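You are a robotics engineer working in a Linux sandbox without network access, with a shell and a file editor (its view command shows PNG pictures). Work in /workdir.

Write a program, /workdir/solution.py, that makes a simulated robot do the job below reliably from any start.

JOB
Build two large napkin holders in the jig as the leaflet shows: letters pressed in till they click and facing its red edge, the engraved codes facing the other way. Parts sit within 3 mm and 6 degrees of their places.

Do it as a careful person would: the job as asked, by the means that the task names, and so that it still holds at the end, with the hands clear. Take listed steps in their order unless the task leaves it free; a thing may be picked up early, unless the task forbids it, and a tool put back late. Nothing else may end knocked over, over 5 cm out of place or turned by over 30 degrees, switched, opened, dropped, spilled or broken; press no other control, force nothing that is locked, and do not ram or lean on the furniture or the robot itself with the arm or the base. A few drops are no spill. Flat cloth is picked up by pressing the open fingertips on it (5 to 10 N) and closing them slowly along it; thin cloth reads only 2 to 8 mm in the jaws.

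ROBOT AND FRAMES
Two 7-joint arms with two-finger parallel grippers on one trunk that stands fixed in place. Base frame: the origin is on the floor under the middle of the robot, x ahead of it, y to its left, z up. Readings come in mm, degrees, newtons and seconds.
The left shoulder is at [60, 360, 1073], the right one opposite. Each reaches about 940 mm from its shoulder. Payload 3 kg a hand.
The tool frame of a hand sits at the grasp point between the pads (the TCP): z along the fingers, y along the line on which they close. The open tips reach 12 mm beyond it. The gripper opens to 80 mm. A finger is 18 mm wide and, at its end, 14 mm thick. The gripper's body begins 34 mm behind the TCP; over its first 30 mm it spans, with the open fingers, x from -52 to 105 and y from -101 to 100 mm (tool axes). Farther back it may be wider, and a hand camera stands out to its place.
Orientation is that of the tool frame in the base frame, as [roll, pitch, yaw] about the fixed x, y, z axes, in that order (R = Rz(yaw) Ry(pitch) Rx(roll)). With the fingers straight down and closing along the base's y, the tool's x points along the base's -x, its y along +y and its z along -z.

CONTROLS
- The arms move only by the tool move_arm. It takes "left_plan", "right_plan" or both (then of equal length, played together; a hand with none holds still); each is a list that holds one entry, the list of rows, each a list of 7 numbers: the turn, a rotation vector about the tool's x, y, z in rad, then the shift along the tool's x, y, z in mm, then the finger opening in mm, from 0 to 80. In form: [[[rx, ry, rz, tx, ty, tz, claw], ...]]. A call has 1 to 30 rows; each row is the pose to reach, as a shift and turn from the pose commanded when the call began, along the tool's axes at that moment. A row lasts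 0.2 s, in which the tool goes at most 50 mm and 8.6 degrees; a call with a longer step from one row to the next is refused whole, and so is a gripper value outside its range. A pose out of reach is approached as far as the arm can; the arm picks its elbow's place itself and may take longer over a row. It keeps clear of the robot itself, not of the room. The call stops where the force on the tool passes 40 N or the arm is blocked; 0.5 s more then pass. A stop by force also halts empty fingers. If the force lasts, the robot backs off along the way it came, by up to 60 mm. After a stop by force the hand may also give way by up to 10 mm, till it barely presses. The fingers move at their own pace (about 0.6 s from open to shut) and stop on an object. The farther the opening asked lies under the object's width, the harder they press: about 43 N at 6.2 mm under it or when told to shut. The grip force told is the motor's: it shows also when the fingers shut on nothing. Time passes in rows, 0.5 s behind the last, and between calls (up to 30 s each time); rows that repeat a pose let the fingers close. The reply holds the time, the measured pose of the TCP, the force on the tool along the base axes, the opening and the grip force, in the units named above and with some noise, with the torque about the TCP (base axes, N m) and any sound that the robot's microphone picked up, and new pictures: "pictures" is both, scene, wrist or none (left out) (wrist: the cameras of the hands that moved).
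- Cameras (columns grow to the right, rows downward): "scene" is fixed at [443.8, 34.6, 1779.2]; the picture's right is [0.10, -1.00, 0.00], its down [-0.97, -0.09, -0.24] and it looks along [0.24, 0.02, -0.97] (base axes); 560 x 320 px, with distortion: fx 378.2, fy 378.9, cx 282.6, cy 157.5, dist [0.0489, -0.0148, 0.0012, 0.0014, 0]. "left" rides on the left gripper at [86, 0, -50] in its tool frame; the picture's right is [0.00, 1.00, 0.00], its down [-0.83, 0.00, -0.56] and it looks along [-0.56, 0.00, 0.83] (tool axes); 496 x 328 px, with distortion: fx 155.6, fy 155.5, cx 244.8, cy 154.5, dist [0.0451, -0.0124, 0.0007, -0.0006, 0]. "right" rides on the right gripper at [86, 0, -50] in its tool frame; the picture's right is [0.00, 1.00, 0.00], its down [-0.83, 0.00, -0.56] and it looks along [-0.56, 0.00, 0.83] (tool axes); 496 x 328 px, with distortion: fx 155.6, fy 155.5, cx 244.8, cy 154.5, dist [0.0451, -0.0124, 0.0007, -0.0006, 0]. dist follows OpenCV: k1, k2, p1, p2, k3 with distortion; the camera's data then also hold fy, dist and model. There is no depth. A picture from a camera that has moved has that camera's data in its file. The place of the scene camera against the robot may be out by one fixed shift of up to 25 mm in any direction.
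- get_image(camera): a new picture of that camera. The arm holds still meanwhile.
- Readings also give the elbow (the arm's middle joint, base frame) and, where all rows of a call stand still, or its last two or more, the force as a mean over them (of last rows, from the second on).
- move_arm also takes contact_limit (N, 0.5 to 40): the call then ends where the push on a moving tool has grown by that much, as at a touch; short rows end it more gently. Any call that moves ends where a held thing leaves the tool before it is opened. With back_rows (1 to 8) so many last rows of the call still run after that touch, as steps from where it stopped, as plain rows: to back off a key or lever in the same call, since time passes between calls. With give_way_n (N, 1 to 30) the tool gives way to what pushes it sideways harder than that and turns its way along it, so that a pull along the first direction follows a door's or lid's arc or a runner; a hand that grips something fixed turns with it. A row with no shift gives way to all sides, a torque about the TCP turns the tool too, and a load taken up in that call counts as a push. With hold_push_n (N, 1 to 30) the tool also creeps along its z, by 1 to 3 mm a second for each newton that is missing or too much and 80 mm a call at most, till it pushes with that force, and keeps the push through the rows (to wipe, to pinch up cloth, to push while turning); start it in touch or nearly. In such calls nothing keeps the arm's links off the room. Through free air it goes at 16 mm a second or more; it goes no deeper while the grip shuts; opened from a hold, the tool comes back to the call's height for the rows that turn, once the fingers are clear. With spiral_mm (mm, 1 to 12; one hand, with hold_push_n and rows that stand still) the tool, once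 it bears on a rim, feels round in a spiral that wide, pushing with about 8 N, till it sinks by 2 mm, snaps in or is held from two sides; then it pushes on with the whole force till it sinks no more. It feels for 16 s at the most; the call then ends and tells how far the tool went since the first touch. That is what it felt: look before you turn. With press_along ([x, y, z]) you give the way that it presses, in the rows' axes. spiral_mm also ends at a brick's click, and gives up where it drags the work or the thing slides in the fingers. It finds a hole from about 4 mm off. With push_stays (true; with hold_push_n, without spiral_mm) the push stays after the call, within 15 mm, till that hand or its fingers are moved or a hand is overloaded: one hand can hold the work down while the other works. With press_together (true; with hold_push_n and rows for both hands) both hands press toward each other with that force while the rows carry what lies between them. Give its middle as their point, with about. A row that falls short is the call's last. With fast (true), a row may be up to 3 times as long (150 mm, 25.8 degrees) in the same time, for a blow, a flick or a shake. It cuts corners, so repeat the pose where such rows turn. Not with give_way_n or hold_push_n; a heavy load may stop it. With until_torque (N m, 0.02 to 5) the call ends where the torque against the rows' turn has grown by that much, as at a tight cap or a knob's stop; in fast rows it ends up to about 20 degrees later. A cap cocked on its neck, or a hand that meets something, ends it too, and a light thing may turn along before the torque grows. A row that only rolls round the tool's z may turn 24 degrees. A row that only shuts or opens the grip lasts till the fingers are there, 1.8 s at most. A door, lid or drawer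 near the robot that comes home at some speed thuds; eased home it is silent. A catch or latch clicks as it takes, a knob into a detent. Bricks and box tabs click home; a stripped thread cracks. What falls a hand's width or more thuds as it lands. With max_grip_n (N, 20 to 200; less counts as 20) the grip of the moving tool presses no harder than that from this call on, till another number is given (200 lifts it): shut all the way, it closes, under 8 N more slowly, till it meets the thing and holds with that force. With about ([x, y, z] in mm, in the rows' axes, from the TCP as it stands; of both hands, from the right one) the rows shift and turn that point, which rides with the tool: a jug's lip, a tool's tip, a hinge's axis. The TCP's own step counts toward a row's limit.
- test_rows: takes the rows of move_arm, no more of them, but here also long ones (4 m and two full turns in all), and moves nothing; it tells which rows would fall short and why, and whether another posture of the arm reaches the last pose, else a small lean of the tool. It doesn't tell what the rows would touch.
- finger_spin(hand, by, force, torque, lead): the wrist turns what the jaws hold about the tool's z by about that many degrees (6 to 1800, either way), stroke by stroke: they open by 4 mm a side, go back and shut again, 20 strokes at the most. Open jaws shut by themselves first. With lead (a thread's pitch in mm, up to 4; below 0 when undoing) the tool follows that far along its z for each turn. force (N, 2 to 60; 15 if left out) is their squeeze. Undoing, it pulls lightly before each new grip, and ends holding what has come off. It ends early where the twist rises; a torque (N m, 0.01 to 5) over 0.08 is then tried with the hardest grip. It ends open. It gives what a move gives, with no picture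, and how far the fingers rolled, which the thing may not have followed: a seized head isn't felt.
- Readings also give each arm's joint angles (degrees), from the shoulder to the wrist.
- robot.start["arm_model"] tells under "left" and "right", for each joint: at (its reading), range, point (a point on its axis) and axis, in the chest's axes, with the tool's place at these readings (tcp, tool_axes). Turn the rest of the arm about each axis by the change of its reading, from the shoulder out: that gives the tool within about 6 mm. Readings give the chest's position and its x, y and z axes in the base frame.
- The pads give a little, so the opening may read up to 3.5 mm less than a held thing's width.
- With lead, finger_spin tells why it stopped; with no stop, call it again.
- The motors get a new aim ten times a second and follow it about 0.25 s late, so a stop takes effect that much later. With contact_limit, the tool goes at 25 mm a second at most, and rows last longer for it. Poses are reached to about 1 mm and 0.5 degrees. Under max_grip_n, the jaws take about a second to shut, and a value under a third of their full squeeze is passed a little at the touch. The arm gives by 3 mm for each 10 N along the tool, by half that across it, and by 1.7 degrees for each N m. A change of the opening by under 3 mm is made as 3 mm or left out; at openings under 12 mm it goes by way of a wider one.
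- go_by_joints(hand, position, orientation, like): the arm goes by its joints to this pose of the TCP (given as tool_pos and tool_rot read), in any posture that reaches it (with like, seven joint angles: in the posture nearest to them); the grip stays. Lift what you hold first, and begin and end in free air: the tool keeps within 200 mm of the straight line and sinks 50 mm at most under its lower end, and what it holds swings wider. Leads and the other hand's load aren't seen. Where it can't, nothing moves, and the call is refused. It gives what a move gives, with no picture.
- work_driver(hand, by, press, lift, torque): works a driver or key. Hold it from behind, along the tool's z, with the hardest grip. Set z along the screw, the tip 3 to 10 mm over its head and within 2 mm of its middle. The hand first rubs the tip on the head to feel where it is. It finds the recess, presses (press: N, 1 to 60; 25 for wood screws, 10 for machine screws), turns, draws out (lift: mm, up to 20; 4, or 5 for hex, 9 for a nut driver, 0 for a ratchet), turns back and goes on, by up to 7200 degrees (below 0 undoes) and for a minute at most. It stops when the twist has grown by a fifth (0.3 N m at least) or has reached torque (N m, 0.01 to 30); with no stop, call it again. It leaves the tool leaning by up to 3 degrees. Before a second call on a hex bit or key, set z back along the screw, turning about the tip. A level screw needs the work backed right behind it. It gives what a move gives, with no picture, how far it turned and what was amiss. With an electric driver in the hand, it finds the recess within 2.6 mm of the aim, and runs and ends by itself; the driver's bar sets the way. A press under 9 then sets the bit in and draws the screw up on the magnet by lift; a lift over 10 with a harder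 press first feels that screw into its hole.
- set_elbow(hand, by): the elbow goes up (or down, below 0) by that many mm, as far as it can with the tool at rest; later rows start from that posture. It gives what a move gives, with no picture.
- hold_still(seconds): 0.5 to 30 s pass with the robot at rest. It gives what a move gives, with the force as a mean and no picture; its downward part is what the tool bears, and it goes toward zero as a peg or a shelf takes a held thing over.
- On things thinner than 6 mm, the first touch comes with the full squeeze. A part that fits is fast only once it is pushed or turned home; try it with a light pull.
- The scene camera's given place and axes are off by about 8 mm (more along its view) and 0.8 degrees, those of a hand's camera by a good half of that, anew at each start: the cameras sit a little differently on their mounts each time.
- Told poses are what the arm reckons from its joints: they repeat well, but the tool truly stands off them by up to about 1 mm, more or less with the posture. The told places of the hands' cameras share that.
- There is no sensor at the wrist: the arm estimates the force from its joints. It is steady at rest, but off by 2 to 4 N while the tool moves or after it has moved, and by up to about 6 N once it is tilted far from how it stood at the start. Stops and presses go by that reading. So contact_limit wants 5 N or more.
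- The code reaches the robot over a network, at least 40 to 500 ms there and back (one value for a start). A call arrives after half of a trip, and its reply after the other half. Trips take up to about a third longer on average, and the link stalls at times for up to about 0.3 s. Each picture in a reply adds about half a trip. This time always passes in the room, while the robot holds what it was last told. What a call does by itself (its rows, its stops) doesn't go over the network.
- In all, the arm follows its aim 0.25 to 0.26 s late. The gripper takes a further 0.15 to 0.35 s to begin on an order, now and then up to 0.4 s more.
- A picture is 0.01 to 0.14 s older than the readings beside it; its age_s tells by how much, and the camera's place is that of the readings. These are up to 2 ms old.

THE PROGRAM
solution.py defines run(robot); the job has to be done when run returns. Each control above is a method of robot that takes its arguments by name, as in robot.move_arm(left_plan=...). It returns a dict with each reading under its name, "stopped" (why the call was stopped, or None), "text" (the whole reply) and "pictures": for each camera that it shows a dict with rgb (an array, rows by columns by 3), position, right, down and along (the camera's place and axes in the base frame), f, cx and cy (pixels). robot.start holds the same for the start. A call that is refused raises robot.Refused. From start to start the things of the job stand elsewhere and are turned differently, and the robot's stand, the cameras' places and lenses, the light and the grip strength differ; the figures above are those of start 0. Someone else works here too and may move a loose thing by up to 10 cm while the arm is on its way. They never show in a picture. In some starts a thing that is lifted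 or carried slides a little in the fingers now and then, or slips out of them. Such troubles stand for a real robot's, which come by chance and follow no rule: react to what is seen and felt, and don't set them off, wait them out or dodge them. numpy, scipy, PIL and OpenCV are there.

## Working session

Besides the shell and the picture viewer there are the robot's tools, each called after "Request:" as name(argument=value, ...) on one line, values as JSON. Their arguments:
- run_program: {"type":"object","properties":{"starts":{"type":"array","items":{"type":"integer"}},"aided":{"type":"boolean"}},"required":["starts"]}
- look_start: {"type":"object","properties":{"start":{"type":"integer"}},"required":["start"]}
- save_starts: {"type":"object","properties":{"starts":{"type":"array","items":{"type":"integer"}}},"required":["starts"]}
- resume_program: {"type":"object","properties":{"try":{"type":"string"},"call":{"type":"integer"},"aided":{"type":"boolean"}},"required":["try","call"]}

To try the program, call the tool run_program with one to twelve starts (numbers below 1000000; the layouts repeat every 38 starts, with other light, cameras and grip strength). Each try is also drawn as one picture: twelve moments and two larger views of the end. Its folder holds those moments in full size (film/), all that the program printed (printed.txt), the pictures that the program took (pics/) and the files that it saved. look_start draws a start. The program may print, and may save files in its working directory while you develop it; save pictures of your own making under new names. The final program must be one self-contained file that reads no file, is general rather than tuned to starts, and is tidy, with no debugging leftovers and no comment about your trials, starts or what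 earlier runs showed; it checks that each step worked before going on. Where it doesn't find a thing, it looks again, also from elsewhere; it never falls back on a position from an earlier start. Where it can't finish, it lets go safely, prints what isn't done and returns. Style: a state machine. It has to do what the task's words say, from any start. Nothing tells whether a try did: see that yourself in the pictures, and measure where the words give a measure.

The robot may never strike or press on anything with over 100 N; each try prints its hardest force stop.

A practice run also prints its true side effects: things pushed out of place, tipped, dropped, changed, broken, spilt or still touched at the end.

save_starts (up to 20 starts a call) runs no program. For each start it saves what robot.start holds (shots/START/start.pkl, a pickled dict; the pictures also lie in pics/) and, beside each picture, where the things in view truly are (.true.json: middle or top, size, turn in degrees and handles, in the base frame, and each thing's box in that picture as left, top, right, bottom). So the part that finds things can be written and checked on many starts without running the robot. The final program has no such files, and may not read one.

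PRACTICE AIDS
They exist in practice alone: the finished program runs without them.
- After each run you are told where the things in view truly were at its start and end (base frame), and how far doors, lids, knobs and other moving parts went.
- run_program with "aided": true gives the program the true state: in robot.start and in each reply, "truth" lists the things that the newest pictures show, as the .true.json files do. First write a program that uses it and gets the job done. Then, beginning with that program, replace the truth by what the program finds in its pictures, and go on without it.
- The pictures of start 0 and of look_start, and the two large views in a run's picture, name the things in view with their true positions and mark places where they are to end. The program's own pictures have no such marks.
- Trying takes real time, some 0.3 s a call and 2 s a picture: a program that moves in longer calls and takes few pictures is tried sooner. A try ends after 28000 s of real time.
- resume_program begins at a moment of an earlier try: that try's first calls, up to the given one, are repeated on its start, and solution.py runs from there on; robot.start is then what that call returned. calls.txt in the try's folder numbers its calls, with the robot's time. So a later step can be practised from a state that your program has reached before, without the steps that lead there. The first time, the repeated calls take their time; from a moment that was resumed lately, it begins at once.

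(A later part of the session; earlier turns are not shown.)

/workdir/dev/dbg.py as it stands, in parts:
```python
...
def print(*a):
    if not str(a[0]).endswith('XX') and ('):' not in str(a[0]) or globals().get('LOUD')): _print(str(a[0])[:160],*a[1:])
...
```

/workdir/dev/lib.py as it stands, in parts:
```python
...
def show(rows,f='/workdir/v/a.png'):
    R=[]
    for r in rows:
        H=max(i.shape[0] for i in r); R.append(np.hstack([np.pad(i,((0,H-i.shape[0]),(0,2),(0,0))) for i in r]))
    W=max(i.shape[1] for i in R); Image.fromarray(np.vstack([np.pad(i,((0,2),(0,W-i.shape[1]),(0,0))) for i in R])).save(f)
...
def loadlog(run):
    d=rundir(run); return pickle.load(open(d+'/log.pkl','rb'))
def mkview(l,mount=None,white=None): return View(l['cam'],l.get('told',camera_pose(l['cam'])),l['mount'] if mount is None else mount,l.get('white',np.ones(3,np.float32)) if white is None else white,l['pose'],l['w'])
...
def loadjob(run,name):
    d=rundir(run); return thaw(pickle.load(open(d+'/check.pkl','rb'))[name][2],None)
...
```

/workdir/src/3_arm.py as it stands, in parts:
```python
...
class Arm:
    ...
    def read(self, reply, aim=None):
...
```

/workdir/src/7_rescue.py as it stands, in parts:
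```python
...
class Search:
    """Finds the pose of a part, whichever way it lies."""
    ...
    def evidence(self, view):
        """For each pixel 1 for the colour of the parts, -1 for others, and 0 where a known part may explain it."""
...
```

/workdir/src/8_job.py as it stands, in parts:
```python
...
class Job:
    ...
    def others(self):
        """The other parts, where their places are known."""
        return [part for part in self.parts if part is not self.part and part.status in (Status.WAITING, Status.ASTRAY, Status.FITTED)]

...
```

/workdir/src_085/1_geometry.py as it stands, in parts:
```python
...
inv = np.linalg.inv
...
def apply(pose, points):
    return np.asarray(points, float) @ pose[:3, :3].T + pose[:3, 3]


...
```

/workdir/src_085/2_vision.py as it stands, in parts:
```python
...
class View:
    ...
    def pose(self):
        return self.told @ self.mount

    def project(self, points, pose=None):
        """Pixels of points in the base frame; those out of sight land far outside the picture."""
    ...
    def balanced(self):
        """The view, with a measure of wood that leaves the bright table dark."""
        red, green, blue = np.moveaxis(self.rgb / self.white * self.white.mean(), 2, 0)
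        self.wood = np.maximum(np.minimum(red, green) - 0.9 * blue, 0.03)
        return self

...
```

Request:
run_program(starts=[39,41,42,43,46,48,49,50,51,56,57,58], aided=true)

```text
start 39: the program ran to its end; ended at 1932 s after 1080 calls; force stops 0; side effects: none; picture: runs/087_start39/film.png
truly, at the start (base frame, mm): large slotted foot middle [555.0, 320.0, 758.0], turned -90.0 degrees; large engraved plate middle [645.0, 320.0, 804.0], turned -90.0 degrees; large drilled plate middle [778.0, 320.0, 797.0], turned -90.0 degrees; large slotted foot middle [555.0, -310.0, 758.0], turned -90.0 degrees; large engraved plate middle [645.0, -310.0, 804.0], turned -90.0 degrees; large drilled plate middle [777.0, -310.0, 797.0], turned -90.0 degrees; large letter k middle [626.0, 146.0, 755.0], turned -90.0 degrees; large letter n middle [626.0, 74.0, 755.0], turned -90.0 degrees; large digit eight middle [558.0, 110.0, 755.0], turned -90.0 degrees; large digit five middle [558.0, 162.0, 755.0], turned -90.0 degrees; large digit eight middle [558.0, 58.0, 755.0], turned -90.0 degrees; large letter k middle [626.0, -136.0, 755.0], turned -90.0 degrees; large letter n middle [626.0, -64.0, 755.0], turned -90.0 degrees; large digit eight middle [558.0, -48.0, 755.0], turned -90.0 degrees; large digit five middle [558.0, -152.0, 755.0], turned -90.0 degrees; large digit eight middle [558.0, -100.0, 755.0], turned -90.0 degrees
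truly, at the end (base frame, mm): large slotted foot middle [755.0, 100.0, 753.0], turned -90.0 degrees; large engraved plate middle [777.0, 99.0, 806.0], turned 90.0 degrees; large drilled plate middle [733.0, -91.0, 805.0], turned -89.0 degrees; large slotted foot middle [755.0, -90.0, 753.0], turned -90.0 degrees; large engraved plate middle [777.0, -90.0, 806.0], turned 91.0 degrees; large drilled plate middle [733.0, 100.0, 805.0], turned -91.0 degrees; large letter k middle [730.0, 121.0, 830.0], turned -91.0 degrees; large letter n middle [729.0, 81.0, 830.0], turned -91.0 degrees; large digit eight middle [730.0, 124.0, 785.0], turned -91.0 degrees; large digit five middle [729.0, 101.0, 785.0], turned -91.0 degrees; large digit eight middle [729.0, 79.0, 785.0], turned -91.0 degrees; large letter k middle [729.0, -70.0, 830.0], turned -89.0 degrees; large letter n middle [730.0, -110.0, 830.0], turned -89.0 degrees; large digit eight middle [730.0, -112.0, 785.0], turned -89.0 degrees; large digit five middle [729.0, -90.0, 785.0], turned -89.0 degrees; large digit eight middle [729.0, -67.0, 785.0], turned -89.0 degrees
Both napkin holders are built.

start 41: the program ran to its end; ended at 3809 s after 1711 calls; force stops 1, the hardest at 40 N; side effects: none; picture: runs/087_start41/film.png
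truly, at the start (base frame, mm): large slotted foot middle [605.0, 370.0, 758.0], turned -90.0 degrees; large engraved plate middle [695.0, 370.0, 804.0], turned -90.0 degrees; large drilled plate middle [828.0, 370.0, 797.0], turned -90.0 degrees; large slotted foot middle [605.0, -260.0, 758.0], turned -90.0 degrees; large engraved plate middle [695.0, -260.0, 804.0], turned -90.0 degrees; large drilled plate middle [827.0, -260.0, 797.0], turned -90.0 degrees; large letter k middle [676.0, 196.0, 755.0], turned -90.0 degrees; large letter n middle [676.0, 124.0, 755.0], turned -90.0 degrees; large digit eight middle [608.0, 160.0, 755.0], turned -90.0 degrees; large digit five middle [608.0, 212.0, 755.0], turned -90.0 degrees; large digit eight middle [608.0, 108.0, 755.0], turned -90.0 degrees; large letter k middle [676.0, -86.0, 755.0], turned -90.0 degrees; large letter n middle [676.0, -14.0, 755.0], turned -90.0 degrees; large digit eight middle [608.0, 2.0, 755.0], turned -90.0 degrees; large digit five middle [608.0, -102.0, 755.0], turned -90.0 degrees; large digit eight middle [608.0, -50.0, 755.0], turned -90.0 degrees
truly, at the end (base frame, mm): large slotted foot middle [805.0, 150.0, 753.0], turned -90.0 degrees; large engraved plate middle [827.0, 149.0, 806.0], turned 90.0 degrees; large drilled plate middle [783.0, -41.0, 805.0], turned -89.0 degrees; large slotted foot middle [805.0, -41.0, 753.0], turned -90.0 degrees; large engraved plate middle [827.0, -40.0, 806.0], turned 91.0 degrees; large drilled plate middle [783.0, 150.0, 805.0], turned -91.0 degrees; large letter k middle [780.0, 171.0, 830.0], turned -91.0 degrees; large letter n middle [779.0, 131.0, 830.0], turned -91.0 degrees; large digit eight middle [780.0, 173.0, 785.0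], turned -91.0 degrees; large digit five middle [779.0, 151.0, 785.0], turned -91.0 degrees; large digit eight middle [779.0, 128.0, 785.0], turned -91.0 degrees; large letter k middle [779.0, -20.0, 830.0], turned -89.0 degrees; large letter n middle [780.0, -60.0, 830.0], turned -89.0 degrees; large digit eight middle [780.0, -63.0, 785.0], turned -89.0 degrees; large digit five middle [779.0, -40.0, 785.0], turned -89.0 degrees; large digit eight middle [779.0, -18.0, 785.0], turned -89.0 degrees
Both napkin holders are built.

start 42: the program ran to its end; ended at 2583 s after 1475 calls; force stops 0; side effects: none; picture: runs/087_start42/film.png
truly, at the start (base frame, mm): large slotted foot middle [655.0, 320.0, 758.0], turned -90.0 degrees; large engraved plate middle [745.0, 320.0, 804.0], turned -90.0 degrees; large drilled plate middle [878.0, 320.0, 797.0], turned -90.0 degrees; large slotted foot middle [655.0, -310.0, 758.0], turned -90.0 degrees; large engraved plate middle [745.0, -310.0, 804.0], turned -90.0 degrees; large drilled plate middle [878.0, -310.0, 797.0], turned -90.0 degrees; large letter k middle [726.0, 146.0, 755.0], turned -90.0 degrees; large letter n middle [726.0, 74.0, 755.0], turned -90.0 degrees; large digit eight middle [658.0, 110.0, 755.0], turned -90.0 degrees; large digit five middle [658.0, 162.0, 755.0], turned -90.0 degrees; large digit eight middle [658.0, 58.0, 755.0], turned -90.0 degrees; large letter k middle [726.0, -136.0, 755.0], turned -90.0 degrees; large letter n middle [726.0, -64.0, 755.0], turned -90.0 degrees; large digit eight middle [658.0, -48.0, 755.0], turned -90.0 degrees; large digit five middle [658.0, -152.0, 755.0], turned -90.0 degrees; large digit eight middle [658.0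, -100.0, 755.0], turned -90.0 degrees
truly, at the end (base frame, mm): large slotted foot middle [855.0, 100.0, 753.0], turned -90.0 degrees; large engraved plate middle [877.0, 100.0, 806.0], turned 90.0 degrees; large drilled plate middle [833.0, -91.0, 805.0], turned -90.0 degrees; large slotted foot middle [855.0, -90.0, 753.0], turned -90.0 degrees; large engraved plate middle [877.0, -90.0, 806.0], turned 90.0 degrees; large drilled plate middle [833.0, 101.0, 805.0], turned -90.0 degrees; large letter k middle [829.0, 122.0, 830.0], turned -90.0 degrees; large letter n middle [829.0, 82.0, 830.0], turned -90.0 degrees; large digit eight middle [829.0, 124.0, 785.0], turned -90.0 degrees; large digit five middle [829.0, 102.0, 785.0], turned -90.0 degrees; large digit eight middle [829.0, 79.0, 785.0], turned -90.0 degrees; large letter k middle [829.0, -70.0, 830.0], turned -90.0 degrees; large letter n middle [829.0, -110.0, 830.0], turned -90.0 degrees; large digit eight middle [829.0, -112.0, 785.0], turned -90.0 degrees; large digit five middle [829.0, -90.0, 785.0], turned -90.0 degrees; large digit eight middle [829.0, -67.0, 785.0], turned -90.0 degrees
Both napkin holders are built.

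start 43: the program ran to its end; ended at 1933 s after 1106 calls; force stops 0; side effects: none; picture: runs/087_start43/film.png
truly, at the start (base frame, mm): large slotted foot middle [505.0, 420.0, 758.0], turned -90.0 degrees; large engraved plate middle [595.0, 420.0, 804.0], turned -90.0 degrees; large drilled plate middle [728.0, 420.0, 797.0], turned -90.0 degrees; large slotted foot middle [505.0, -210.0, 758.0], turned -90.0 degrees; large engraved plate middle [595.0, -210.0, 804.0], turned -90.0 degrees; large drilled plate middle [728.0, -210.0, 797.0], turned -90.0 degrees; large letter k middle [576.0, 246.0, 755.0], turned -90.0 degrees; large letter n middle [576.0, 174.0, 755.0], turned -90.0 degrees; large digit eight middle [508.0, 210.0, 755.0], turned -90.0 degrees; large digit five middle [508.0, 262.0, 755.0], turned -90.0 degrees; large digit eight middle [508.0, 158.0, 755.0], turned -90.0 degrees; large letter k middle [576.0, -36.0, 755.0], turned -90.0 degrees; large letter n middle [576.0, 36.0, 755.0], turned -90.0 degrees; large digit eight middle [508.0, 52.0, 755.0], turned -90.0 degrees; large digit five middle [508.0, -52.0, 755.0], turned -90.0 degrees; large digit eight middle [508.0, 0.0, 755.0], turned -90.0 degrees
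truly, at the end (base frame, mm): large slotted foot middle [705.0, 200.0, 753.0], turned -90.0 degrees; large engraved plate middle [727.0, 200.0, 806.0], turned 90.0 degrees; large drilled plate middle [683.0, 10.0, 805.0], turned -89.0 degrees; large slotted foot middle [705.0, 10.0, 753.0], turned -90.0 degrees; large engraved plate middle [727.0, 11.0, 806.0], turned 90.0 degrees; large drilled plate middle [683.0, 200.0, 805.0], turned -91.0 degrees; large letter k middle [680.0, 221.0, 830.0], turned -91.0 degrees; large letter n middle [679.0, 181.0, 830.0], turned -91.0 degrees; large digit eight middle [680.0, 224.0, 785.0], turned -91.0 degrees; large digit five middle [679.0, 201.0, 785.0], turned -91.0 degrees; large digit eight middle [679.0, 179.0, 785.0], turned -91.0 degrees; large letter k middle [679.0, 31.0, 830.0], turned -89.0 degrees; large letter n middle [680.0, -9.0, 830.0], turned -89.0 degrees; large digit eight middle [680.0, -12.0, 785.0], turned -89.0 degrees; large digit five middle [679.0, 11.0, 785.0], turned -89.0 degrees; large digit eight middle [679.0, 33.0, 785.0], turned -89.0 degrees
Both napkin holders are built.

start 46: the program ran to its end; ended at 4614 s after 2675 calls; force stops 0; side effects: none; picture: runs/087_start46/film.png
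truly, at the start (base frame, mm): large slotted foot middle [605.0, 320.0, 758.0], turned -90.0 degrees; large engraved plate middle [695.0, 320.0, 804.0], turned -90.0 degrees; large drilled plate middle [828.0, 320.0, 797.0], turned -90.0 degrees; large slotted foot middle [605.0, -310.0, 758.0], turned -90.0 degrees; large engraved plate middle [695.0, -310.0, 804.0], turned -90.0 degrees; large drilled plate middle [827.0, -310.0, 797.0], turned -90.0 degrees; large letter k middle [676.0, 146.0, 755.0], turned -90.0 degrees; large letter n middle [676.0, 74.0, 755.0], turned -90.0 degrees; large digit eight middle [608.0, 110.0, 755.0], turned -90.0 degrees; large digit five middle [608.0, 162.0, 755.0], turned -90.0 degrees; large digit eight middle [608.0, 58.0, 755.0], turned -90.0 degrees; large letter k middle [676.0, -136.0, 755.0], turned -90.0 degrees; large letter n middle [676.0, -64.0, 755.0], turned -90.0 degrees; large digit eight middle [608.0, -48.0, 755.0], turned -90.0 degrees; large digit five middle [608.0, -152.0, 755.0], turned -90.0 degrees; large digit eight middle [608.0, -100.0, 755.0], turned -90.0 degrees
truly, at the end (base frame, mm): large slotted foot middle [805.0, 100.0, 753.0], turned -90.0 degrees; large engraved plate middle [827.0, 100.0, 806.0], turned 89.0 degrees; large drilled plate middle [783.0, -91.0, 805.0], turned -89.0 degrees; large slotted foot middle [805.0, -90.0, 753.0], turned -90.0 degrees; large engraved plate middle [827.0, -90.0, 806.0], turned 90.0 degrees; large drilled plate middle [783.0, 101.0, 805.0], turned -91.0 degrees; large letter k middle [780.0, 121.0, 830.0], turned -91.0 degrees; large letter n middle [779.0, 81.0, 830.0], turned -91.0 degrees; large digit eight middle [780.0, 124.0, 785.0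], turned -91.0 degrees; large digit five middle [779.0, 101.0, 785.0], turned -91.0 degrees; large digit eight middle [779.0, 79.0, 785.0], turned -91.0 degrees; large letter k middle [779.0, -70.0, 830.0], turned -89.0 degrees; large letter n middle [780.0, -110.0, 830.0], turned -89.0 degrees; large digit eight middle [608.0, -48.0, 755.0], turned -90.0 degrees; large digit five middle [608.0, -152.0, 755.0], turned -90.0 degrees; large digit eight middle [721.0, -41.0, 750.0], turned 87.0 degrees
stopped

start 48: the program ran to its end; ended at 2832 s after 1384 calls; force stops 0; side effects: none; picture: runs/087_start48/film.png
truly, at the start (base frame, mm): large slotted foot middle [605.0, 270.0, 758.0], turned -90.0 degrees; large engraved plate middle [695.0, 270.0, 804.0], turned -90.0 degrees; large drilled plate middle [828.0, 270.0, 797.0], turned -90.0 degrees; large slotted foot middle [605.0, -360.0, 758.0], turned -90.0 degrees; large engraved plate middle [695.0, -360.0, 804.0], turned -90.0 degrees; large drilled plate middle [828.0, -360.0, 797.0], turned -90.0 degrees; large letter k middle [676.0, 96.0, 755.0], turned -90.0 degrees; large letter n middle [676.0, 24.0, 755.0], turned -90.0 degrees; large digit eight middle [608.0, 60.0, 755.0], turned -90.0 degrees; large digit five middle [608.0, 112.0, 755.0], turned -90.0 degrees; large digit eight middle [608.0, 8.0, 755.0], turned -90.0 degrees; large letter k middle [676.0, -186.0, 755.0], turned -90.0 degrees; large letter n middle [676.0, -114.0, 755.0], turned -90.0 degrees; large digit eight middle [608.0, -98.0, 755.0], turned -90.0 degrees; large digit five middle [608.0, -202.0, 755.0], turned -90.0 degrees; large digit eight middle [608.0, -150.0, 755.0], turned -90.0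 degrees
truly, at the end (base frame, mm): large slotted foot middle [805.0, 50.0, 753.0], turned -90.0 degrees; large engraved plate middle [827.0, 49.0, 806.0], turned 89.0 degrees; large drilled plate middle [783.0, -140.0, 805.0], turned -89.0 degrees; large slotted foot middle [805.0, -140.0, 753.0], turned -90.0 degrees; large engraved plate middle [827.0, -139.0, 806.0], turned 90.0 degrees; large drilled plate middle [783.0, 50.0, 805.0], turned -91.0 degrees; large letter k middle [780.0, 71.0, 830.0], turned -91.0 degrees; large letter n middle [779.0, 31.0, 830.0], turned -91.0 degrees; large digit eight middle [780.0, 73.0, 785.0], turned -91.0 degrees; large digit five middle [779.0, 51.0, 785.0], turned -91.0 degrees; large digit eight middle [779.0, 28.0, 785.0], turned -91.0 degrees; large letter k middle [779.0, -119.0, 830.0], turned -89.0 degrees; large letter n middle [780.0, -159.0, 830.0], turned -89.0 degrees; large digit eight middle [780.0, -162.0, 785.0], turned -89.0 degrees
Both napkin holders are built.

start 49: the program ran to its end; ended at 3206 s after 1753 calls; force stops 2, the hardest at 44 N; side effects: none; picture: runs/087_start49/film.png
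truly, at the start (base frame, mm): large slotted foot middle [605.0, 220.0, 758.0], turned -90.0 degrees; large engraved plate middle [695.0, 220.0, 804.0], turned -90.0 degrees; large drilled plate middle [828.0, 220.0, 797.0], turned -90.0 degrees; large slotted foot middle [605.0, -410.0, 758.0], turned -90.0 degrees; large engraved plate middle [695.0, -410.0, 804.0], turned -90.0 degrees; large drilled plate middle [828.0, -410.0, 797.0], turned -90.0 degrees; large letter k middle [676.0, 46.0, 755.0], turned -90.0 degrees; large letter n middle [676.0, -26.0, 755.0], turned -90.0 degrees; large digit eight middle [608.0, 10.0, 755.0], turned -90.0 degrees; large digit five middle [608.0, 62.0, 755.0], turned -90.0 degrees; large digit eight middle [608.0, -42.0, 755.0], turned -90.0 degrees; large letter k middle [676.0, -236.0, 755.0], turned -90.0 degrees; large letter n middle [676.0, -164.0, 755.0], turned -90.0 degrees; large digit eight middle [608.0, -148.0, 755.0], turned -90.0 degrees; large digit five middle [608.0, -252.0, 755.0], turned -90.0 degrees; large digit eight middle [608.0, -200.0, 755.0], turned -90.0 degrees
truly, at the end (base frame, mm): large slotted foot middle [805.0, 0.0, 753.0], turned -90.0 degrees; large engraved plate middle [827.0, 0.0, 806.0], turned 90.0 degrees; large drilled plate middle [783.0, -191.0, 805.0], turned -89.0 degrees; large slotted foot middle [805.0, -190.0, 753.0], turned -90.0 degrees; large engraved plate middle [827.0, -190.0, 806.0], turned 90.0 degrees; large drilled plate middle [783.0, 1.0, 805.0], turned -91.0 degrees; large letter k middle [780.0, 22.0, 830.0], turned -91.0 degrees; large letter n middle [779.0, -18.0, 830.0], turned -91.0 degrees; large digit eight middle [780.0, 24.0, 785.0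], turned -91.0 degrees; large digit five middle [779.0, 2.0, 785.0], turned -91.0 degrees; large digit eight middle [779.0, -21.0, 785.0], turned -91.0 degrees; large letter k middle [779.0, -170.0, 830.0], turned -89.0 degrees; large letter n middle [780.0, -210.0, 830.0], turned -89.0 degrees; large digit eight middle [780.0, -213.0, 785.0], turned -89.0 degrees; large digit five middle [780.0, -190.0, 785.0], turned -89.0 degrees; large digit eight middle [779.0, -168.0, 785.0], turned -89.0 degrees
Both napkin holders are built.

start 50: the program ran to its end; ended at 2889 s after 1594 calls; force stops 0; side effects: none; picture: runs/087_start50/film.png
truly, at the start (base frame, mm): large slotted foot middle [605.0, 420.0, 758.0], turned -90.0 degrees; large engraved plate middle [695.0, 420.0, 804.0], turned -90.0 degrees; large drilled plate middle [828.0, 420.0, 797.0], turned -90.0 degrees; large slotted foot middle [605.0, -210.0, 758.0], turned -90.0 degrees; large engraved plate middle [695.0, -210.0, 804.0], turned -90.0 degrees; large drilled plate middle [828.0, -210.0, 797.0], turned -90.0 degrees; large letter k middle [676.0, 246.0, 755.0], turned -90.0 degrees; large letter n middle [676.0, 174.0, 755.0], turned -90.0 degrees; large digit eight middle [608.0, 210.0, 755.0], turned -90.0 degrees; large digit five middle [608.0, 262.0, 755.0], turned -90.0 degrees; large digit eight middle [608.0, 158.0, 755.0], turned -90.0 degrees; large letter k middle [676.0, -36.0, 755.0], turned -90.0 degrees; large letter n middle [676.0, 36.0, 755.0], turned -90.0 degrees; large digit eight middle [608.0, 52.0, 755.0], turned -90.0 degrees; large digit five middle [608.0, -52.0, 755.0], turned -90.0 degrees; large digit eight middle [608.0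, 0.0, 755.0], turned -90.0 degrees
truly, at the end (base frame, mm): large slotted foot middle [805.0, 200.0, 753.0], turned -90.0 degrees; large engraved plate middle [827.0, 200.0, 806.0], turned 89.0 degrees; large drilled plate middle [783.0, 10.0, 805.0], turned -89.0 degrees; large slotted foot middle [805.0, 10.0, 753.0], turned -90.0 degrees; large engraved plate middle [827.0, 11.0, 806.0], turned 90.0 degrees; large drilled plate middle [783.0, 200.0, 805.0], turned -91.0 degrees; large letter k middle [780.0, 221.0, 830.0], turned -91.0 degrees; large letter n middle [779.0, 181.0, 830.0], turned -91.0 degrees; large digit eight middle [780.0, 224.0, 785.0], turned -91.0 degrees; large digit five middle [779.0, 201.0, 785.0], turned -91.0 degrees; large digit eight middle [779.0, 179.0, 785.0], turned -91.0 degrees; large letter k middle [779.0, 31.0, 830.0], turned -89.0 degrees; large letter n middle [779.0, -9.0, 830.0], turned -89.0 degrees; large digit eight middle [779.0, -12.0, 785.0], turned -89.0 degrees; large digit five middle [779.0, 11.0, 785.0], turned -89.0 degrees; large digit eight middle [779.0, 33.0, 785.0], turned -89.0 degrees
Both napkin holders are built.

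start 51: the program ran to its end; ended at 2778 s after 1426 calls; force stops 0; side effects: none; picture: runs/087_start51/film.png
truly, at the start (base frame, mm): large slotted foot middle [605.0, 220.0, 758.0], turned -90.0 degrees; large engraved plate middle [695.0, 220.0, 804.0], turned -90.0 degrees; large drilled plate middle [828.0, 220.0, 797.0], turned -90.0 degrees; large slotted foot middle [605.0, -410.0, 758.0], turned -90.0 degrees; large engraved plate middle [695.0, -410.0, 804.0], turned -90.0 degrees; large drilled plate middle [827.0, -410.0, 797.0], turned -90.0 degrees; large letter k middle [676.0, 46.0, 755.0], turned -90.0 degrees; large letter n middle [676.0, -26.0, 755.0], turned -90.0 degrees; large digit eight middle [608.0, 10.0, 755.0], turned -90.0 degrees; large digit five middle [608.0, 62.0, 755.0], turned -90.0 degrees; large digit eight middle [608.0, -42.0, 755.0], turned -90.0 degrees; large letter k middle [676.0, -236.0, 755.0], turned -90.0 degrees; large letter n middle [676.0, -164.0, 755.0], turned -90.0 degrees; large digit eight middle [608.0, -148.0, 755.0], turned -90.0 degrees; large digit five middle [608.0, -252.0, 755.0], turned -90.0 degrees; large digit eight middle [608.0, -200.0, 755.0], turned -90.0 degrees
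truly, at the end (base frame, mm): large slotted foot middle [805.0, 0.0, 753.0], turned -90.0 degrees; large engraved plate middle [827.0, -1.0, 806.0], turned 90.0 degrees; large drilled plate middle [783.0, -191.0, 805.0], turned -89.0 degrees; large slotted foot middle [805.0, -190.0, 753.0], turned -90.0 degrees; large engraved plate middle [827.0, -190.0, 806.0], turned 91.0 degrees; large drilled plate middle [783.0, 0.0, 805.0], turned -91.0 degrees; large letter k middle [780.0, 21.0, 830.0], turned -91.0 degrees; large letter n middle [779.0, -19.0, 830.0], turned -91.0 degrees; large digit eight middle [780.0, 24.0, 785.0], turned -91.0 degrees; large digit five middle [779.0, 1.0, 785.0], turned -91.0 degrees; large digit eight middle [779.0, -21.0, 785.0], turned -91.0 degrees; large letter k middle [779.0, -170.0, 830.0], turned -89.0 degrees; large letter n middle [780.0, -210.0, 830.0], turned -89.0 degrees; large digit eight middle [780.0, -212.0, 785.0], turned -89.0 degrees; large digit five middle [779.0, -190.0, 785.0], turned -89.0 degrees; large digit eight middle [779.0, -167.0, 785.0], turned -89.0 degrees
Both napkin holders are built.

start 56: the program ran to its end; ended at 2924 s after 1580 calls; force stops 0; side effects: none; picture: runs/087_start56/film.png
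truly, at the start (base frame, mm): large slotted foot middle [605.0, 270.0, 758.0], turned -90.0 degrees; large engraved plate middle [695.0, 270.0, 804.0], turned -90.0 degrees; large drilled plate middle [828.0, 270.0, 797.0], turned -90.0 degrees; large slotted foot middle [605.0, -360.0, 758.0], turned -90.0 degrees; large engraved plate middle [695.0, -360.0, 804.0], turned -90.0 degrees; large drilled plate middle [827.0, -360.0, 797.0], turned -90.0 degrees; large letter k middle [676.0, 96.0, 755.0], turned -90.0 degrees; large letter n middle [676.0, 24.0, 755.0], turned -90.0 degrees; large digit eight middle [608.0, 60.0, 755.0], turned -90.0 degrees; large digit five middle [608.0, 112.0, 755.0], turned -90.0 degrees; large digit eight middle [608.0, 8.0, 755.0], turned -90.0 degrees; large letter k middle [676.0, -186.0, 755.0], turned -90.0 degrees; large letter n middle [676.0, -114.0, 755.0], turned -90.0 degrees; large digit eight middle [608.0, -98.0, 755.0], turned -90.0 degrees; large digit five middle [608.0, -202.0, 755.0], turned -90.0 degrees; large digit eight middle [608.0, -150.0, 755.0], turned -90.0 degrees
truly, at the end (base frame, mm): large slotted foot middle [805.0, 50.0, 753.0], turned -90.0 degrees; large engraved plate middle [827.0, 50.0, 806.0], turned 89.0 degrees; large drilled plate middle [783.0, -141.0, 805.0], turned -90.0 degrees; large slotted foot middle [805.0, -141.0, 753.0], turned -90.0 degrees; large engraved plate middle [827.0, -141.0, 806.0], turned 90.0 degrees; large drilled plate middle [783.0, 51.0, 805.0], turned -91.0 degrees; large letter k middle [780.0, 71.0, 830.0], turned -91.0 degrees; large letter n middle [779.0, 32.0, 830.0], turned -91.0 degrees; large digit eight middle [780.0, 74.0, 785.0],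 turned -91.0 degrees; large digit five middle [779.0, 52.0, 785.0], turned -91.0 degrees; large digit eight middle [779.0, 29.0, 785.0], turned -91.0 degrees; large letter k middle [779.0, -120.0, 830.0], turned -90.0 degrees; large letter n middle [779.0, -160.0, 830.0], turned -90.0 degrees; large digit eight middle [779.0, -163.0, 785.0], turned -90.0 degrees; large digit five middle [779.0, -140.0, 785.0], turned -90.0 degrees; large digit eight middle [779.0, -118.0, 785.0], turned -90.0 degrees
Both napkin holders are built.

start 57: the program ran to its end; ended at 2896 s after 1651 calls; force stops 0; side effects: none; picture: runs/087_start57/film.png
truly, at the start (base frame, mm): large slotted foot middle [505.0, 270.0, 758.0], turned -90.0 degrees; large engraved plate middle [595.0, 270.0, 804.0], turned -90.0 degrees; large drilled plate middle [728.0, 270.0, 797.0], turned -90.0 degrees; large slotted foot middle [505.0, -360.0, 758.0], turned -90.0 degrees; large engraved plate middle [595.0, -360.0, 804.0], turned -90.0 degrees; large drilled plate middle [727.0, -360.0, 797.0], turned -90.0 degrees; large letter k middle [576.0, 96.0, 755.0], turned -90.0 degrees; large letter n middle [576.0, 24.0, 755.0], turned -90.0 degrees; large digit eight middle [508.0, 60.0, 755.0], turned -90.0 degrees; large digit five middle [508.0, 112.0, 755.0], turned -90.0 degrees; large digit eight middle [508.0, 8.0, 755.0], turned -90.0 degrees; large letter k middle [576.0, -186.0, 755.0], turned -90.0 degrees; large letter n middle [576.0, -114.0, 755.0], turned -90.0 degrees; large digit eight middle [508.0, -98.0, 755.0], turned -90.0 degrees; large digit five middle [508.0, -202.0, 755.0], turned -90.0 degrees; large digit eight middle [508.0,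 -150.0, 755.0], turned -90.0 degrees
truly, at the end (base frame, mm): large slotted foot middle [705.0, 50.0, 753.0], turned -90.0 degrees; large engraved plate middle [727.0, 50.0, 806.0], turned 89.0 degrees; large drilled plate middle [682.0, -141.0, 805.0], turned -90.0 degrees; large slotted foot middle [705.0, -140.0, 753.0], turned -90.0 degrees; large engraved plate middle [727.0, -140.0, 806.0], turned 90.0 degrees; large drilled plate middle [683.0, 51.0, 805.0], turned -91.0 degrees; large letter k middle [680.0, 71.0, 830.0], turned -91.0 degrees; large letter n middle [679.0, 32.0, 830.0], turned -91.0 degrees; large digit eight middle [680.0, 74.0, 785.0], turned -91.0 degrees; large digit five middle [679.0, 51.0, 785.0], turned -91.0 degrees; large digit eight middle [679.0, 29.0, 785.0], turned -91.0 degrees; large letter k middle [679.0, -120.0, 830.0], turned -90.0 degrees; large letter n middle [679.0, -160.0, 830.0], turned -90.0 degrees; large digit eight middle [679.0, -162.0, 785.0], turned -90.0 degrees; large digit five middle [679.0, -140.0, 785.0], turned -90.0 degrees; large digit eight middle [679.0, -117.0, 785.0], turned -90.0 degrees
Both napkin holders are built.

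start 58: the program ran to its end; ended at 2021 s after 1066 calls; force stops 0; side effects: none; picture: runs/087_start58/film.png
truly, at the start (base frame, mm): large slotted foot middle [605.0, 270.0, 758.0], turned -90.0 degrees; large engraved plate middle [695.0, 270.0, 804.0], turned -90.0 degrees; large drilled plate middle [828.0, 270.0, 797.0], turned -90.0 degrees; large slotted foot middle [605.0, -360.0, 758.0], turned -90.0 degrees; large engraved plate middle [695.0, -360.0, 804.0], turned -90.0 degrees; large drilled plate middle [827.0, -360.0, 797.0], turned -90.0 degrees; large letter k middle [676.0, 96.0, 755.0], turned -90.0 degrees; large letter n middle [676.0, 24.0, 755.0], turned -90.0 degrees; large digit eight middle [608.0, 60.0, 755.0], turned -90.0 degrees; large digit five middle [608.0, 112.0, 755.0], turned -90.0 degrees; large digit eight middle [608.0, 8.0, 755.0], turned -90.0 degrees; large letter k middle [676.0, -186.0, 755.0], turned -90.0 degrees; large letter n middle [676.0, -114.0, 755.0], turned -90.0 degrees; large digit eight middle [608.0, -98.0, 755.0], turned -90.0 degrees; large digit five middle [608.0, -202.0, 755.0], turned -90.0 degrees; large digit eight middle [608.0, -150.0, 755.0], turned -90.0 degrees
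truly, at the end (base frame, mm): large slotted foot middle [805.0, 50.0, 753.0], turned -90.0 degrees; large engraved plate middle [827.0, 50.0, 806.0], turned 89.0 degrees; large drilled plate middle [783.0, -141.0, 805.0], turned -89.0 degrees; large slotted foot middle [805.0, -140.0, 753.0], turned -90.0 degrees; large engraved plate middle [827.0, -140.0, 806.0], turned 91.0 degrees; large drilled plate middle [783.0, 51.0, 805.0], turned -91.0 degrees; large letter k middle [780.0, 71.0, 830.0], turned -91.0 degrees; large letter n middle [779.0, 32.0, 830.0], turned -91.0 degrees; large letter k middle [779.0, -120.0, 830.0], turned -89.0 degrees; large letter n middle [780.0, -160.0, 830.0], turned -89.0 degrees
Both napkin holders are built.
```

```bash
cd /workdir; cp -r src src_087; cat dev/sum1.py | head -40; python3 dev/sum1.py 087 | grep -v "^  [a-z_0-9KN]*: |[0-9]*(0.0,0.2)[^|<!]*$" | cut -c1-420
```

```text
import sys,glob,re
ALL=len(sys.argv)>2
for d in sorted(glob.glob(f'/workdir/runs/{sys.argv[1]}*')):
    print('##',d[-12:],end=' '); line=''; odd=False; last=''
    def flush():
        if odd or (ALL and '|' in line): print('\n  '+line[:400],end='')
    for l in open(d+'/notes.txt'):
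        m=re.match(r'\[(\d+),(-?\d+)\] (.*)',l)
        if not m: continue
        t=m[3]
        if t.startswith('=='):
            n=t.split()[1]; last=t.split()[-1]
            if n.startswith('SEARCH') and line.startswith('S:'+n.split(':')[1].rstrip('+')+':'): line+=' /'
            elif not n.startswith(('TAKE','INSTALL','RESTOCK','RECOVER')): flush(); line=n.replace('FIND:','').replace('SEARCH','S').rstrip('+')+':'; odd=False
        elif t.startswith('before'): a=t.split(); odd|='|' in line; line+=' |%s(%.1f,%.1f)'%(m[2],float(a[1]),float(a[2]))
        elif t.startswith('hang'): a=t.split(); line+=' %.0fN %.1f'%(float(a[3]),float(a[7]))
        elif t.startswith('push'): line+=' P'+t.split(' w ')[0].split()[-1]+('c' if 'click' in t else '-'); odd|='click' not in t
        elif t.startswith('insert'): line+=' i'; odd|=line.endswith('i i i i')
        elif t.startswith('down'): line+=' d'; odd|=line.endswith('d d d')
        elif t.startswith('MOVE FAILED'): pass
        elif t.startswith('INJECT'): line+=' INJ'
        elif t.startswith('FAILED'): line+=' <%s %s>'%(m[2],t.split()[1][:4]+' '+re.sub(r'^.*?(it |its |the (left|right) (arm|hand|wrist)|there )',r'\1',t).replace('it slipped out of the','slip')[:48]); odd=True
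        elif t.strip().startswith('!'): line+=' !'+(re.search(r'at \d+ N',t)[0][3:] if 'its limit' in t else 'reach:'+re.search(r'\(row \d+: (.{0,25})',t)[1] if 'out of reach' in t else 'lost' if 'left the tool' in t else t.strip()[2:40].replace('move_arm heard: ','')); odd=True
        elif t.startswith(('refused','off')): line+=' '+t[:3]; odd=True
        elif t.startswith('examine'): line+=' X'+t.split()[-2][1:]
        elif t.startswith('lead'): line+=' l'
        elif t.startswith('unreached'): line+=' u'
        elif t.startswith('nudge'): line+=' NUDGE'; odd=True
        elif t.startswith('move'):
            a=t.split(); p=[float(x) for x in re.findall(r'\[([^\]]*)\]',t)[2].split()]; odd|=float(a[4])>6
            line+=' M%s%s%.0f'%(m[2],a[1][0],float(a[4]))+('E' if a[-1]=='True' else '(%.0f,%.0f,%.0f)'%tuple(p[:3]))
        elif t.startswith('laid'): line+=' L%.1f'%float(t.split()[1])
    flush(); print('\n  end',last,'s',open(d+'/printed.txt').read().strip().split('\n')[-1][:150])
## /087_start39 
  end 1926 s Both napkin holders are built.
## /087_start41 
  right_foot: d d d
  right_first_8: |101(0.0,0.2) P30- <102 INST it has slid in the fingers> L4.3
  right_first_8: !lost <115 INST slip right hand>
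  S:right_first_8: l X.90 M122l11(105,-198,12) L0.3 / X.98 M126r72(-224,-212,7) !40 N <126 REST the right arm was stopped (stopped in row 6 (rig> L0.5 / X.90 M130l12(105,-198,12) <130 REST there was no room for the fingers> / X.90 M133l9(105,-198,12) <133 REST there was no room for the fingers>
  right_K: <139 INST it has slid in the fingers> !lost <139 RECO slip right hand>
  S:right_K: l X.97 M146r17(141,-129,12) L2.7 / X.94
  end 3801 s Both napkin holders are built.
## /087_start42 
  right_first_8: |102(0.0,0.2) P28- <103 INST it has slid in the fingers> L2.7
  right_K: !lost <131 INST slip right hand>
  S:right_K: l X.89 M138l16(141,-130,12) !lost <138 REST slip left hand> / X.95 M141l13(141,-130,12) L1.4 / X.93
  left_engraved_plate: !lost <159 TAKE slip left hand>
  right_engraved_plate: !lost <169 TAKE slip right hand>
  end 2576 s Both napkin holders are built.
## /087_start43 
  right_N: |124(0.0,0.2) 5N 9.6 |126(0.0,-1.0) 6N 10.4 |128(0.0,1.4) 2N 8.2 6N 8.2 7N 8.2 P18c
  end 1926 s Both napkin holders are built.
## /087_start46 
  right_first_8: !lost <98 INST slip right hand>
  S:right_first_8: l l l X.41 X.15 l l l X.21 X.04 l l <148 SEAR it was not found> / l l l l X.45 X.21 l X.26 X.13 l l X.02 X.03 l X.13 X.16 <204 SEAR it was not found> / l l l l l X.26 X.27 l X.25 X.36 l l <254 SEAR it was not found> / l l X.53 X.11 l l X.24 X.11 l X.15 X.15 l l X.16 X.14 l <310 SEAR it was not found>
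  right_N: |321(0.0,0.2) 7N 10.5 <323 INST it has slid in the fingers> L-0.2
  right_N: |336(0.0,0.2) 6N 9.9 |338(0.0,-1.0) 6N 10.5 |340(0.0,1.4) 1N 7.6 5N 7.9 4N 8.0 P16c
  left_engraved_plate: !lost <346 TAKE slip left hand>
  S:left_engraved_plate: l X.90 M355r15E i
  end 4613 s stopped
## /087_start48 
  right_foot: !lost <49 INST slip right hand> off
  left_first_8: |76(0.0,0.2) P28- <77 INST it has slid in the fingers> L0.3
  left_first_8: |87(0.0,0.2) P29- |88(0.0,-1.0) P28- <89 INST it has slid in the fingers> L0.9
  left_5: |104(0.0,0.2) 4N 9.1 |106(0.0,-1.0) 6N 8.8 |108(0.0,1.4) 8N 8.5 6N 8.4 |111(0.0,-2.2) 3N 8.0 8N 7.8 5N 6.8 P16c
  end 2824 s Both napkin holders are built.
## /087_start49 
  left_K: |88(0.0,0.2) P27- !lost <88 INST slip left hand> !lost <88 RECO the left arm was stopped (stopped in row 4 (left>
  S:left_K: l X.94 M95l17(-141,-130,12) L2.5 / X.98 M99l11(-141,-130,12) L1.6 / X.95
  left_N: !lost <110 INST slip left hand>
  left_engraved_plate: !go_by_joints heard: thud <160 TAKE slip left hand> !lost <160 RECO the left arm was stopped (stopped in row 1 (left>
  S:left_engraved_plate: l X.00 M169r12E !44 N <169 REST the right arm was stopped (stopped in row 3 (rig> / X.98 M172r12E !40 N <172 REST the right hand did not get hold of it> / X.96 NUDGE / X.95 M178l30(-105,-151,6) L-0.3 / X.95 M182r7E !lost <183 REST slip right hand>
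  S:left_engraved_plate: l X.88 M195r8E i
  end 3199 s Both napkin holders are built.
## /087_start50 
  right_5: !lost <100 INST slip right hand>
  S:right_5: l X.91 M107l27(157,-198,12) L-0.2 / X.96
  right_5: |116(0.0,0.2) 3N 7.1 P21- P22- P27- <117 INST it did not click>
  S:right_5: l X.91 M124l124(222,-224,-6) L0.4 / X.94 M128r111(-105,-232,2) L0.2 / X.62 X.58 M135l32(-214,-225,3) L-0.2 / X.89 M139l2(157,-198,13) L1.2 / X.97
  right_5: |148(0.0,0.2) 7N 8.7 |150(0.0,-1.0) 7N 8.5 6N 8.2 |153(0.0,1.4) 8N 8.7 |155(0.0,-2.2) 6N 7.4 P15c
  end 2882 s Both napkin holders are built.
## /087_start51 
  left_5: |75(0.0,0.2) 6N 9.6 |77(0.0,-1.0) 4N 6.9 P15c
  right_K: <119 INST it has slid in the fingers> L0.2
  S:right_K: X.96 M123r19(141,-130,12) L0.0 / X.95 M127r17(141,-130,12) L0.5 / X.96 M131r18(141,-130,12) L0.5 / X.94 M135r20(141,-130,12) !lost <135 REST slip right hand> / l X.94 M142r31(141,-130,12) L0.1 / X.94
  end 2771 s Both napkin holders are built.
## /087_start56 
  left_foot: !lost <42 TAKE slip left hand>
  S:left_foot: l X.96 M49l7E d
  right_foot: d d d d d d d d d <57 INST it did not go between the fences> d
  left_drilled_plate: !lost <62 INST slip right hand>
  left_drilled_plate: !lost <74 TAKE slip right hand>
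  right_K: !lost <146 TAKE slip right hand>
  right_N: !lost <160 INST slip right hand>
  S:right_N: l X.89 M167r4(77,-141,12) !lost <168 REST slip right hand> / X.92 M171r0(77,-141,12) L0.4 / X.88
  end 2916 s Both napkin holders are built.
## /087_start57 
  right_foot: !lost <48 INST slip right hand>
  S:right_foot: l X.97 M55r6E !lost <56 REST slip right hand> / l X.99 M63r0E d
  left_first_8: !lost <84 INST the right arm was stopped (stopped in row 5 (lef> <84 RECO slip left hand>
  S:left_first_8: l X.10 X.17 l l l X.62 X.53 l l l l X.24 X.12 M137l42(-228,-219,4) L0.4 / X.94 M141l2(-105,-197,12) L3.3 / X.95
  left_5: |156(0.0,0.2) 4N 8.6 |158(0.0,-1.0) 8N 9.2 |160(0.0,1.4) 2N 8.7 7N 6.9 P17c
  end 2890 s Both napkin holders are built.
## /087_start58 
  end 2014 s Both napkin holders are built.
```

```bash
cd /workdir; grep -n "" runs/087_start46/notes.txt | sed -n '/TAKE:right_first_8 /,/SEARCH:right_first_8+ /p' | grep -v "joints" | cut -d: -f2- | cut -c1-170 | head -50; cat dev/k1.py
```

```text
[711,98] == TAKE:right_first_8 1386
[713,98] touch -0.09 [ 2.4 -2.   6.3]
[718,98] grip [ 0.2  -0.18 -0.17 -0.22 -0.36  0.07]
[719,98] seize right first 8 17.90 19.25
[720,98] == INSTALL:right_first_8 1408
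[726,98]   ! move_arm stopped in row 3 (right hand): the held thing left the tool; the commanded pose is now the measured one
[726,98] MOVE FAILED target [ 699.92  -67.31  792.12 -180.    -61.42    0.27] at [699.8 -67.3 792.  179.7 -61.3   0.4] q [  29.4   44.8   -2.5  102.4 -134.5   33.3  -24.8
[726,98] FAILED INSTALL right first 8 it slipped out of the right hand
[726,98] == RECOVER:right_first_8 1420
[729,98] end []
[742,98] == SEARCH:right_first_8 1452
[758,102] lead [  2.   -13.     5.66] 0.61
[779,105] lead [173.   -10.     5.66] 0.55
[802,108] lead [-25.   -13.    15.49] 0.40
[818,111] examine right first 8 [-129.5   168.19   22.22  -66.78    8.73   57.53] 0.41 2
[833,114] examine right first 8 [-136.79  172.2    34.46  -72.02   14.68   35.25] 0.15 4
[833,114] lead [200. -13.  -2.] 0.37
[937,133] lead [ 47. -85.  -2.] 0.90
[955,136] lead [32.   -1.   15.24] 0.66
[973,139] examine right first 8 [-84.77 182.9   14.93 -90.68 -29.74  10.52] 0.21 3
[990,142] examine right first 8 [-62.95 168.54  32.95  27.34  45.49  67.82] 0.04 4
[990,142] lead [206. -49.  -2.] 0.56
[1007,145] lead [104.   -91.     3.66] 0.53
[1024,148] FAILED SEARCH right first 8 it was not found
[1024,148] == RECOVER:right_first_8+ 1878
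[1029,148] == SEARCH:right_first_8+ 1892
exec(open('/workdir/dev/lib.py').read())
run=sys.argv[1]; idx=[int(a) for a in sys.argv[2].split(',')]; s=int(sys.argv[3]) if len(sys.argv)>3 else 2
L=loadlog(run); ims=[]
for i in idx:
    v=mkview(L[i]); im=overlay(v,[],s,gain=1.8)
    if len(sys.argv)>4:
        x0,y0,x1,y1=[int(a)*s for a in sys.argv[4].split(',')]; im=im[y0:y1,x0:x1]
    im=np.ascontiguousarray(im); cv2.putText(im,str(i),(3,14),0,.5,(0,255,255)); ims.append(im)
    print(i,[(t['name'][-9:],[round(c,1) for c in t['centre']],t['yaw'],t['tilt']) for t in L[i]['truth'] if t['centre'][2]>765 and ('digit' in t['name'] or 'letter' in t['name'] or 'drilled' in t['name'])][:7])
n=max(1,1500//ims[0].shape[1]); show([ims[k:k+n] for k in range(0,len(ims),n)])
```

```bash
cd /workdir; cat > dev/m3.py <<'E'
exec(open('/workdir/dev/lib.py').read())
run,chk=sys.argv[1:3]; idx=[int(a) for a in sys.argv[3].split(',')]; pt=[float(a) for a in sys.argv[4].split(',')]
job=loadjob(run,chk); L=loadlog(run); S=Search(job.part,job.kits,job.others()); point=apply(job.kits[0].jig,pt); A=[];B=[]
for i in idx:
    v=mkview(L[i]).balanced(); v.screens=S.others; x,y=v.project(point[None])[0].astype(int); r=45
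    sl=(slice(max(y-r,0),y+r),slice(max(x-r,0),x+r))
    A.append(cv2.resize(np.clip(v.rgb[sl]*330,0,255).astype(np.uint8),None,fx=4,fy=4,interpolation=cv2.INTER_CUBIC))
    B.append(cv2.resize(np.repeat(((S.evidence(v)[sl]+1)*127).astype(np.uint8)[...,None],3,2),None,fx=4,fy=4,interpolation=cv2.INTER_NEAREST))
    print(i,apply(inv(job.kits[0].jig),v.pose[:3,3]).round(),[(t['name'][-5:],t['centre'],t['yaw'],t['tilt']) for t in L[i]['truth'] or [] if np.linalg.norm(np.subtract(t['centre'],point))<25])
show([A,B])
E
python3 dev/m3.py 087_start46 SEARCH:right_first_8 134,135,136 47,-85,2; cat src/2_vision.py | sed -n 1,130p
```

```text
134 [ 46. -57. 104.] [('eight', [721.0, -41.0, 750.0], 87.0, 90)]
135 [111. -99.  84.] [('eight', [721.0, -41.0, 750.0], 87.0, 90)]
136 [  48. -162.   76.] [('eight', [721.0, -41.0, 750.0], 87.0, 90)]


# ---------------------------------------------------------------- vision

BARS = [cv2.line(np.zeros((17, 17), np.uint8), (8 - a, 8 - b), (8 + a, 8 + b), 1) for a, b in (
    (8, 0), (8, 3), (6, 6), (3, 8), (0, 8), (-3, 8), (-6, 6), (-8, 3))]


def camera_pose(picture):
    pose = shift(*picture['position'])
    pose[:3, :3] = Rotation.from_matrix(np.array([picture['right'], picture['down'], picture['along']], float).T).as_matrix()
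    return pose


class View:
    """A picture from a hand, with its camera's told pose, which `mount` corrects in the camera's own axes.
    `white` is the colour that the table has for this camera, and `screens` are parts that may hide others."""
    screens = ()

    def __init__(self, picture, told, mount, white, tool, opening):
        self.told, self.mount, self.white, self.tool = told, mount, white, tool
        self.focal = np.array([picture['f'], picture.get('fy', picture['f'])])
        self.centre = np.array([picture['cx'], picture['cy']])
        self.dist = picture.get('dist', np.zeros(5))
        self.rgb = np.asarray(picture['rgb'], np.float32) / 255
        red, green, blue = np.moveaxis(self.rgb, 2, 0)
        self.light = (red + green) / 2
        self.wood = np.minimum(red, green) - 0.8 * blue
        self.tint = 0.3 * (np.minimum(red, green) - blue) / (green + 0.06)
        self.red = red - np.maximum(green, blue)
        self.free = np.zeros(red.shape, np.uint8)
        self.free[2:-2, 2:-2] = 1
        self._mask_hand(opening)

    def _mask_hand(self, opening):
        def block(*sections):
            points = [(a * x, side * (opening / 2 + y), z) for x, ys, z in sections for y in ys for a in (-1, 1)]
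            cv2.fillPoly(self.free, [cv2.convexHull(np.round(self.project(apply(self.tool, points))).astype(np.int32))], 0)

        for side in (-1, 1):
            block((9.5, (0, 14.5), 12), (9.5, (0, 14.5), -9))
            block((9.5, (7, 14.5), -9), (12, (12, 31), -36))
        self.free[int(self.project(apply(self.tool, (34, 0, -34)))[1]):] = 0

    @property
    def pose(self):
        return self.told @ self.mount

    def project(self, points, pose=None):
        """Pixels of points in the base frame; those out of sight land far outside the picture."""
        pose = self.pose if pose is None else pose
        q = (points - pose[:3, 3]) @ pose[:3, :3]
        depth = np.maximum(q[..., 2], 1.0)
        x, y = q[..., 0] / depth, q[..., 1] / depth
        k1, k2, p1, p2 = self.dist[:4]
        r = np.minimum(x * x + y * y, 4.0)
        radial = 1 + k1 * r + k2 * r * r
        pixels = np.stack([x * radial + 2 * p1 * x * y + p2 * (r + 2 * x * x),
                           y * radial + p1 * (r + 2 * y * y) + 2 * p2 * x * y], -1) * self.focal + self.centre
        return np.where(((q[..., 2] > 1) & (r < 4))[..., None], pixels, -1e3)

    def sees(self, pixels):
        return map_coordinates(self.free, [pixels[..., 1], pixels[..., 0]], order=0) > 0

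    def screened(self, points):
        """Which of the points lie behind a screen."""
        hidden = np.zeros(len(points), bool)
        for part in self.screens:
            eye, ends = apply(inv(part.pose), self.pose[:3, 3]), apply(inv(part.pose), points)
            share = (eye[2] + part.shape.thickness / 2) / (eye[2] - ends[:, 2])
            hidden |= (0 < share) & (share < 0.99) & (np.abs(eye + share[:, None] * (ends - eye))[:, :2] < part.shape.half + 2).all(1)
        return hidden

    def sample(self, image, points):
        """An image's values at rows of points in the base frame."""
        return cv2.remap(image, self.project(points).astype(np.float32), None, cv2.INTER_LINEAR)

    def hues(self):
        """For each pixel how far it is from the table's white toward red and toward yellow, and how bright it is."""
        red, green, blue = np.moveaxis(cv2.GaussianBlur(self.rgb, (0, 0), 0.6) / self.white + 0.01, 2, 0)
        return np.log(red / green), np.log(green / blue), green

    def balanced(self):
        """The view, with a measure of wood that leaves the bright table dark."""
        red, green, blue = np.moveaxis(self.rgb / self.white * self.white.mean(), 2, 0)
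        self.wood = np.maximum(np.minimum(red, green) - 0.9 * blue, 0.03)
        return self

    def flatten(self, channel, plane, half, scale):
        """A channel as it lies on a plane, v upward, and where it is seen."""
        n = np.round(np.array(half) * scale).astype(int)
        u, v = np.meshgrid(np.arange(-n[0], n[0] + 1) / scale, np.arange(n[1], -n[1] - 1, -1) / scale)
        points = apply(plane, np.dstack([u, v, 0 * u]))
        return self.sample(channel, points), self.sample(self.free, points) > 0

    def search(self, shape, plane, reach, angles=(0,), scale=1.0):
        """Matches of a shape on a plane, within reach of its origin: (score, pose), best first."""
        image, seen = self.flatten(getattr(self, shape.channel), plane, [reach + np.hypot(*shape.half) + shape.margin + 2] * 2, scale)
        seen = seen.astype(np.float32)
        image = image * seen
        middle = np.array(image.shape) // 2
        n = int(reach * scale)
        window = np.s_[middle[0] - n:middle[0] + n + 1, middle[1] - n:middle[1] + n + 1]
        scores = []
        for angle in angles:
            face, mask = shape.template(scale, angle)
            face = cv2.GaussianBlur(face, (0, 0), 0.7) * mask
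            count, t, tt, i, ii, it = (cv2.filter2D(a, -1, b)[window].astype(float) for a, b in (
                (seen, mask), (seen, face), (seen, face * face), (image, mask), (image * image, mask), (image, face)))
            count = np.maximum(count, 1)
            spread = np.maximum(tt - t * t / count, 0.02 * count) * (np.maximum(ii - i * i / count, 0) + 0.01 ** 2 * count)
            scores.append((it - t * i / count) / np.sqrt(spread) * np.minimum(1, count / mask.sum() / 0.8))
        best, which = np.max(scores, 0), np.argmax(scores, 0)
        matches = []
        for _ in range(4):
            row, column = np.unravel_index(best.argmax(), best.shape)
            matches.append((best[row, column], plane @ shift((column - n) / scale, (n - row) / scale) @ turn('z', angles[which[row, column]])))
            cv2.circle(best, (int(column), int(row)), int(shape.half.min() * scale), -1.0, -1)
        return matches

    def facing(self, shape, pose):
        """How squarely the camera sees the shape's face, or below zero its back."""
        return unit(apply(inv(pose), self.pose[:3, 3]) + (0, 0, shape.thickness / 2))[2]

    def edges(self, shape, pose, reach, chosen):
        """Where the outline's points are seen: (points, pixels, normals, weights) and how many were sought."""
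        behind = self.facing(shape, pose) < 0
        points = shape.points[chosen] - (0, 0, shape.thickness * behind)
        pixels = self.project(apply(pose, points))
        along = self.project(apply(pose, points + 0.5 * shape.tangents[chosen])) - pixels
```

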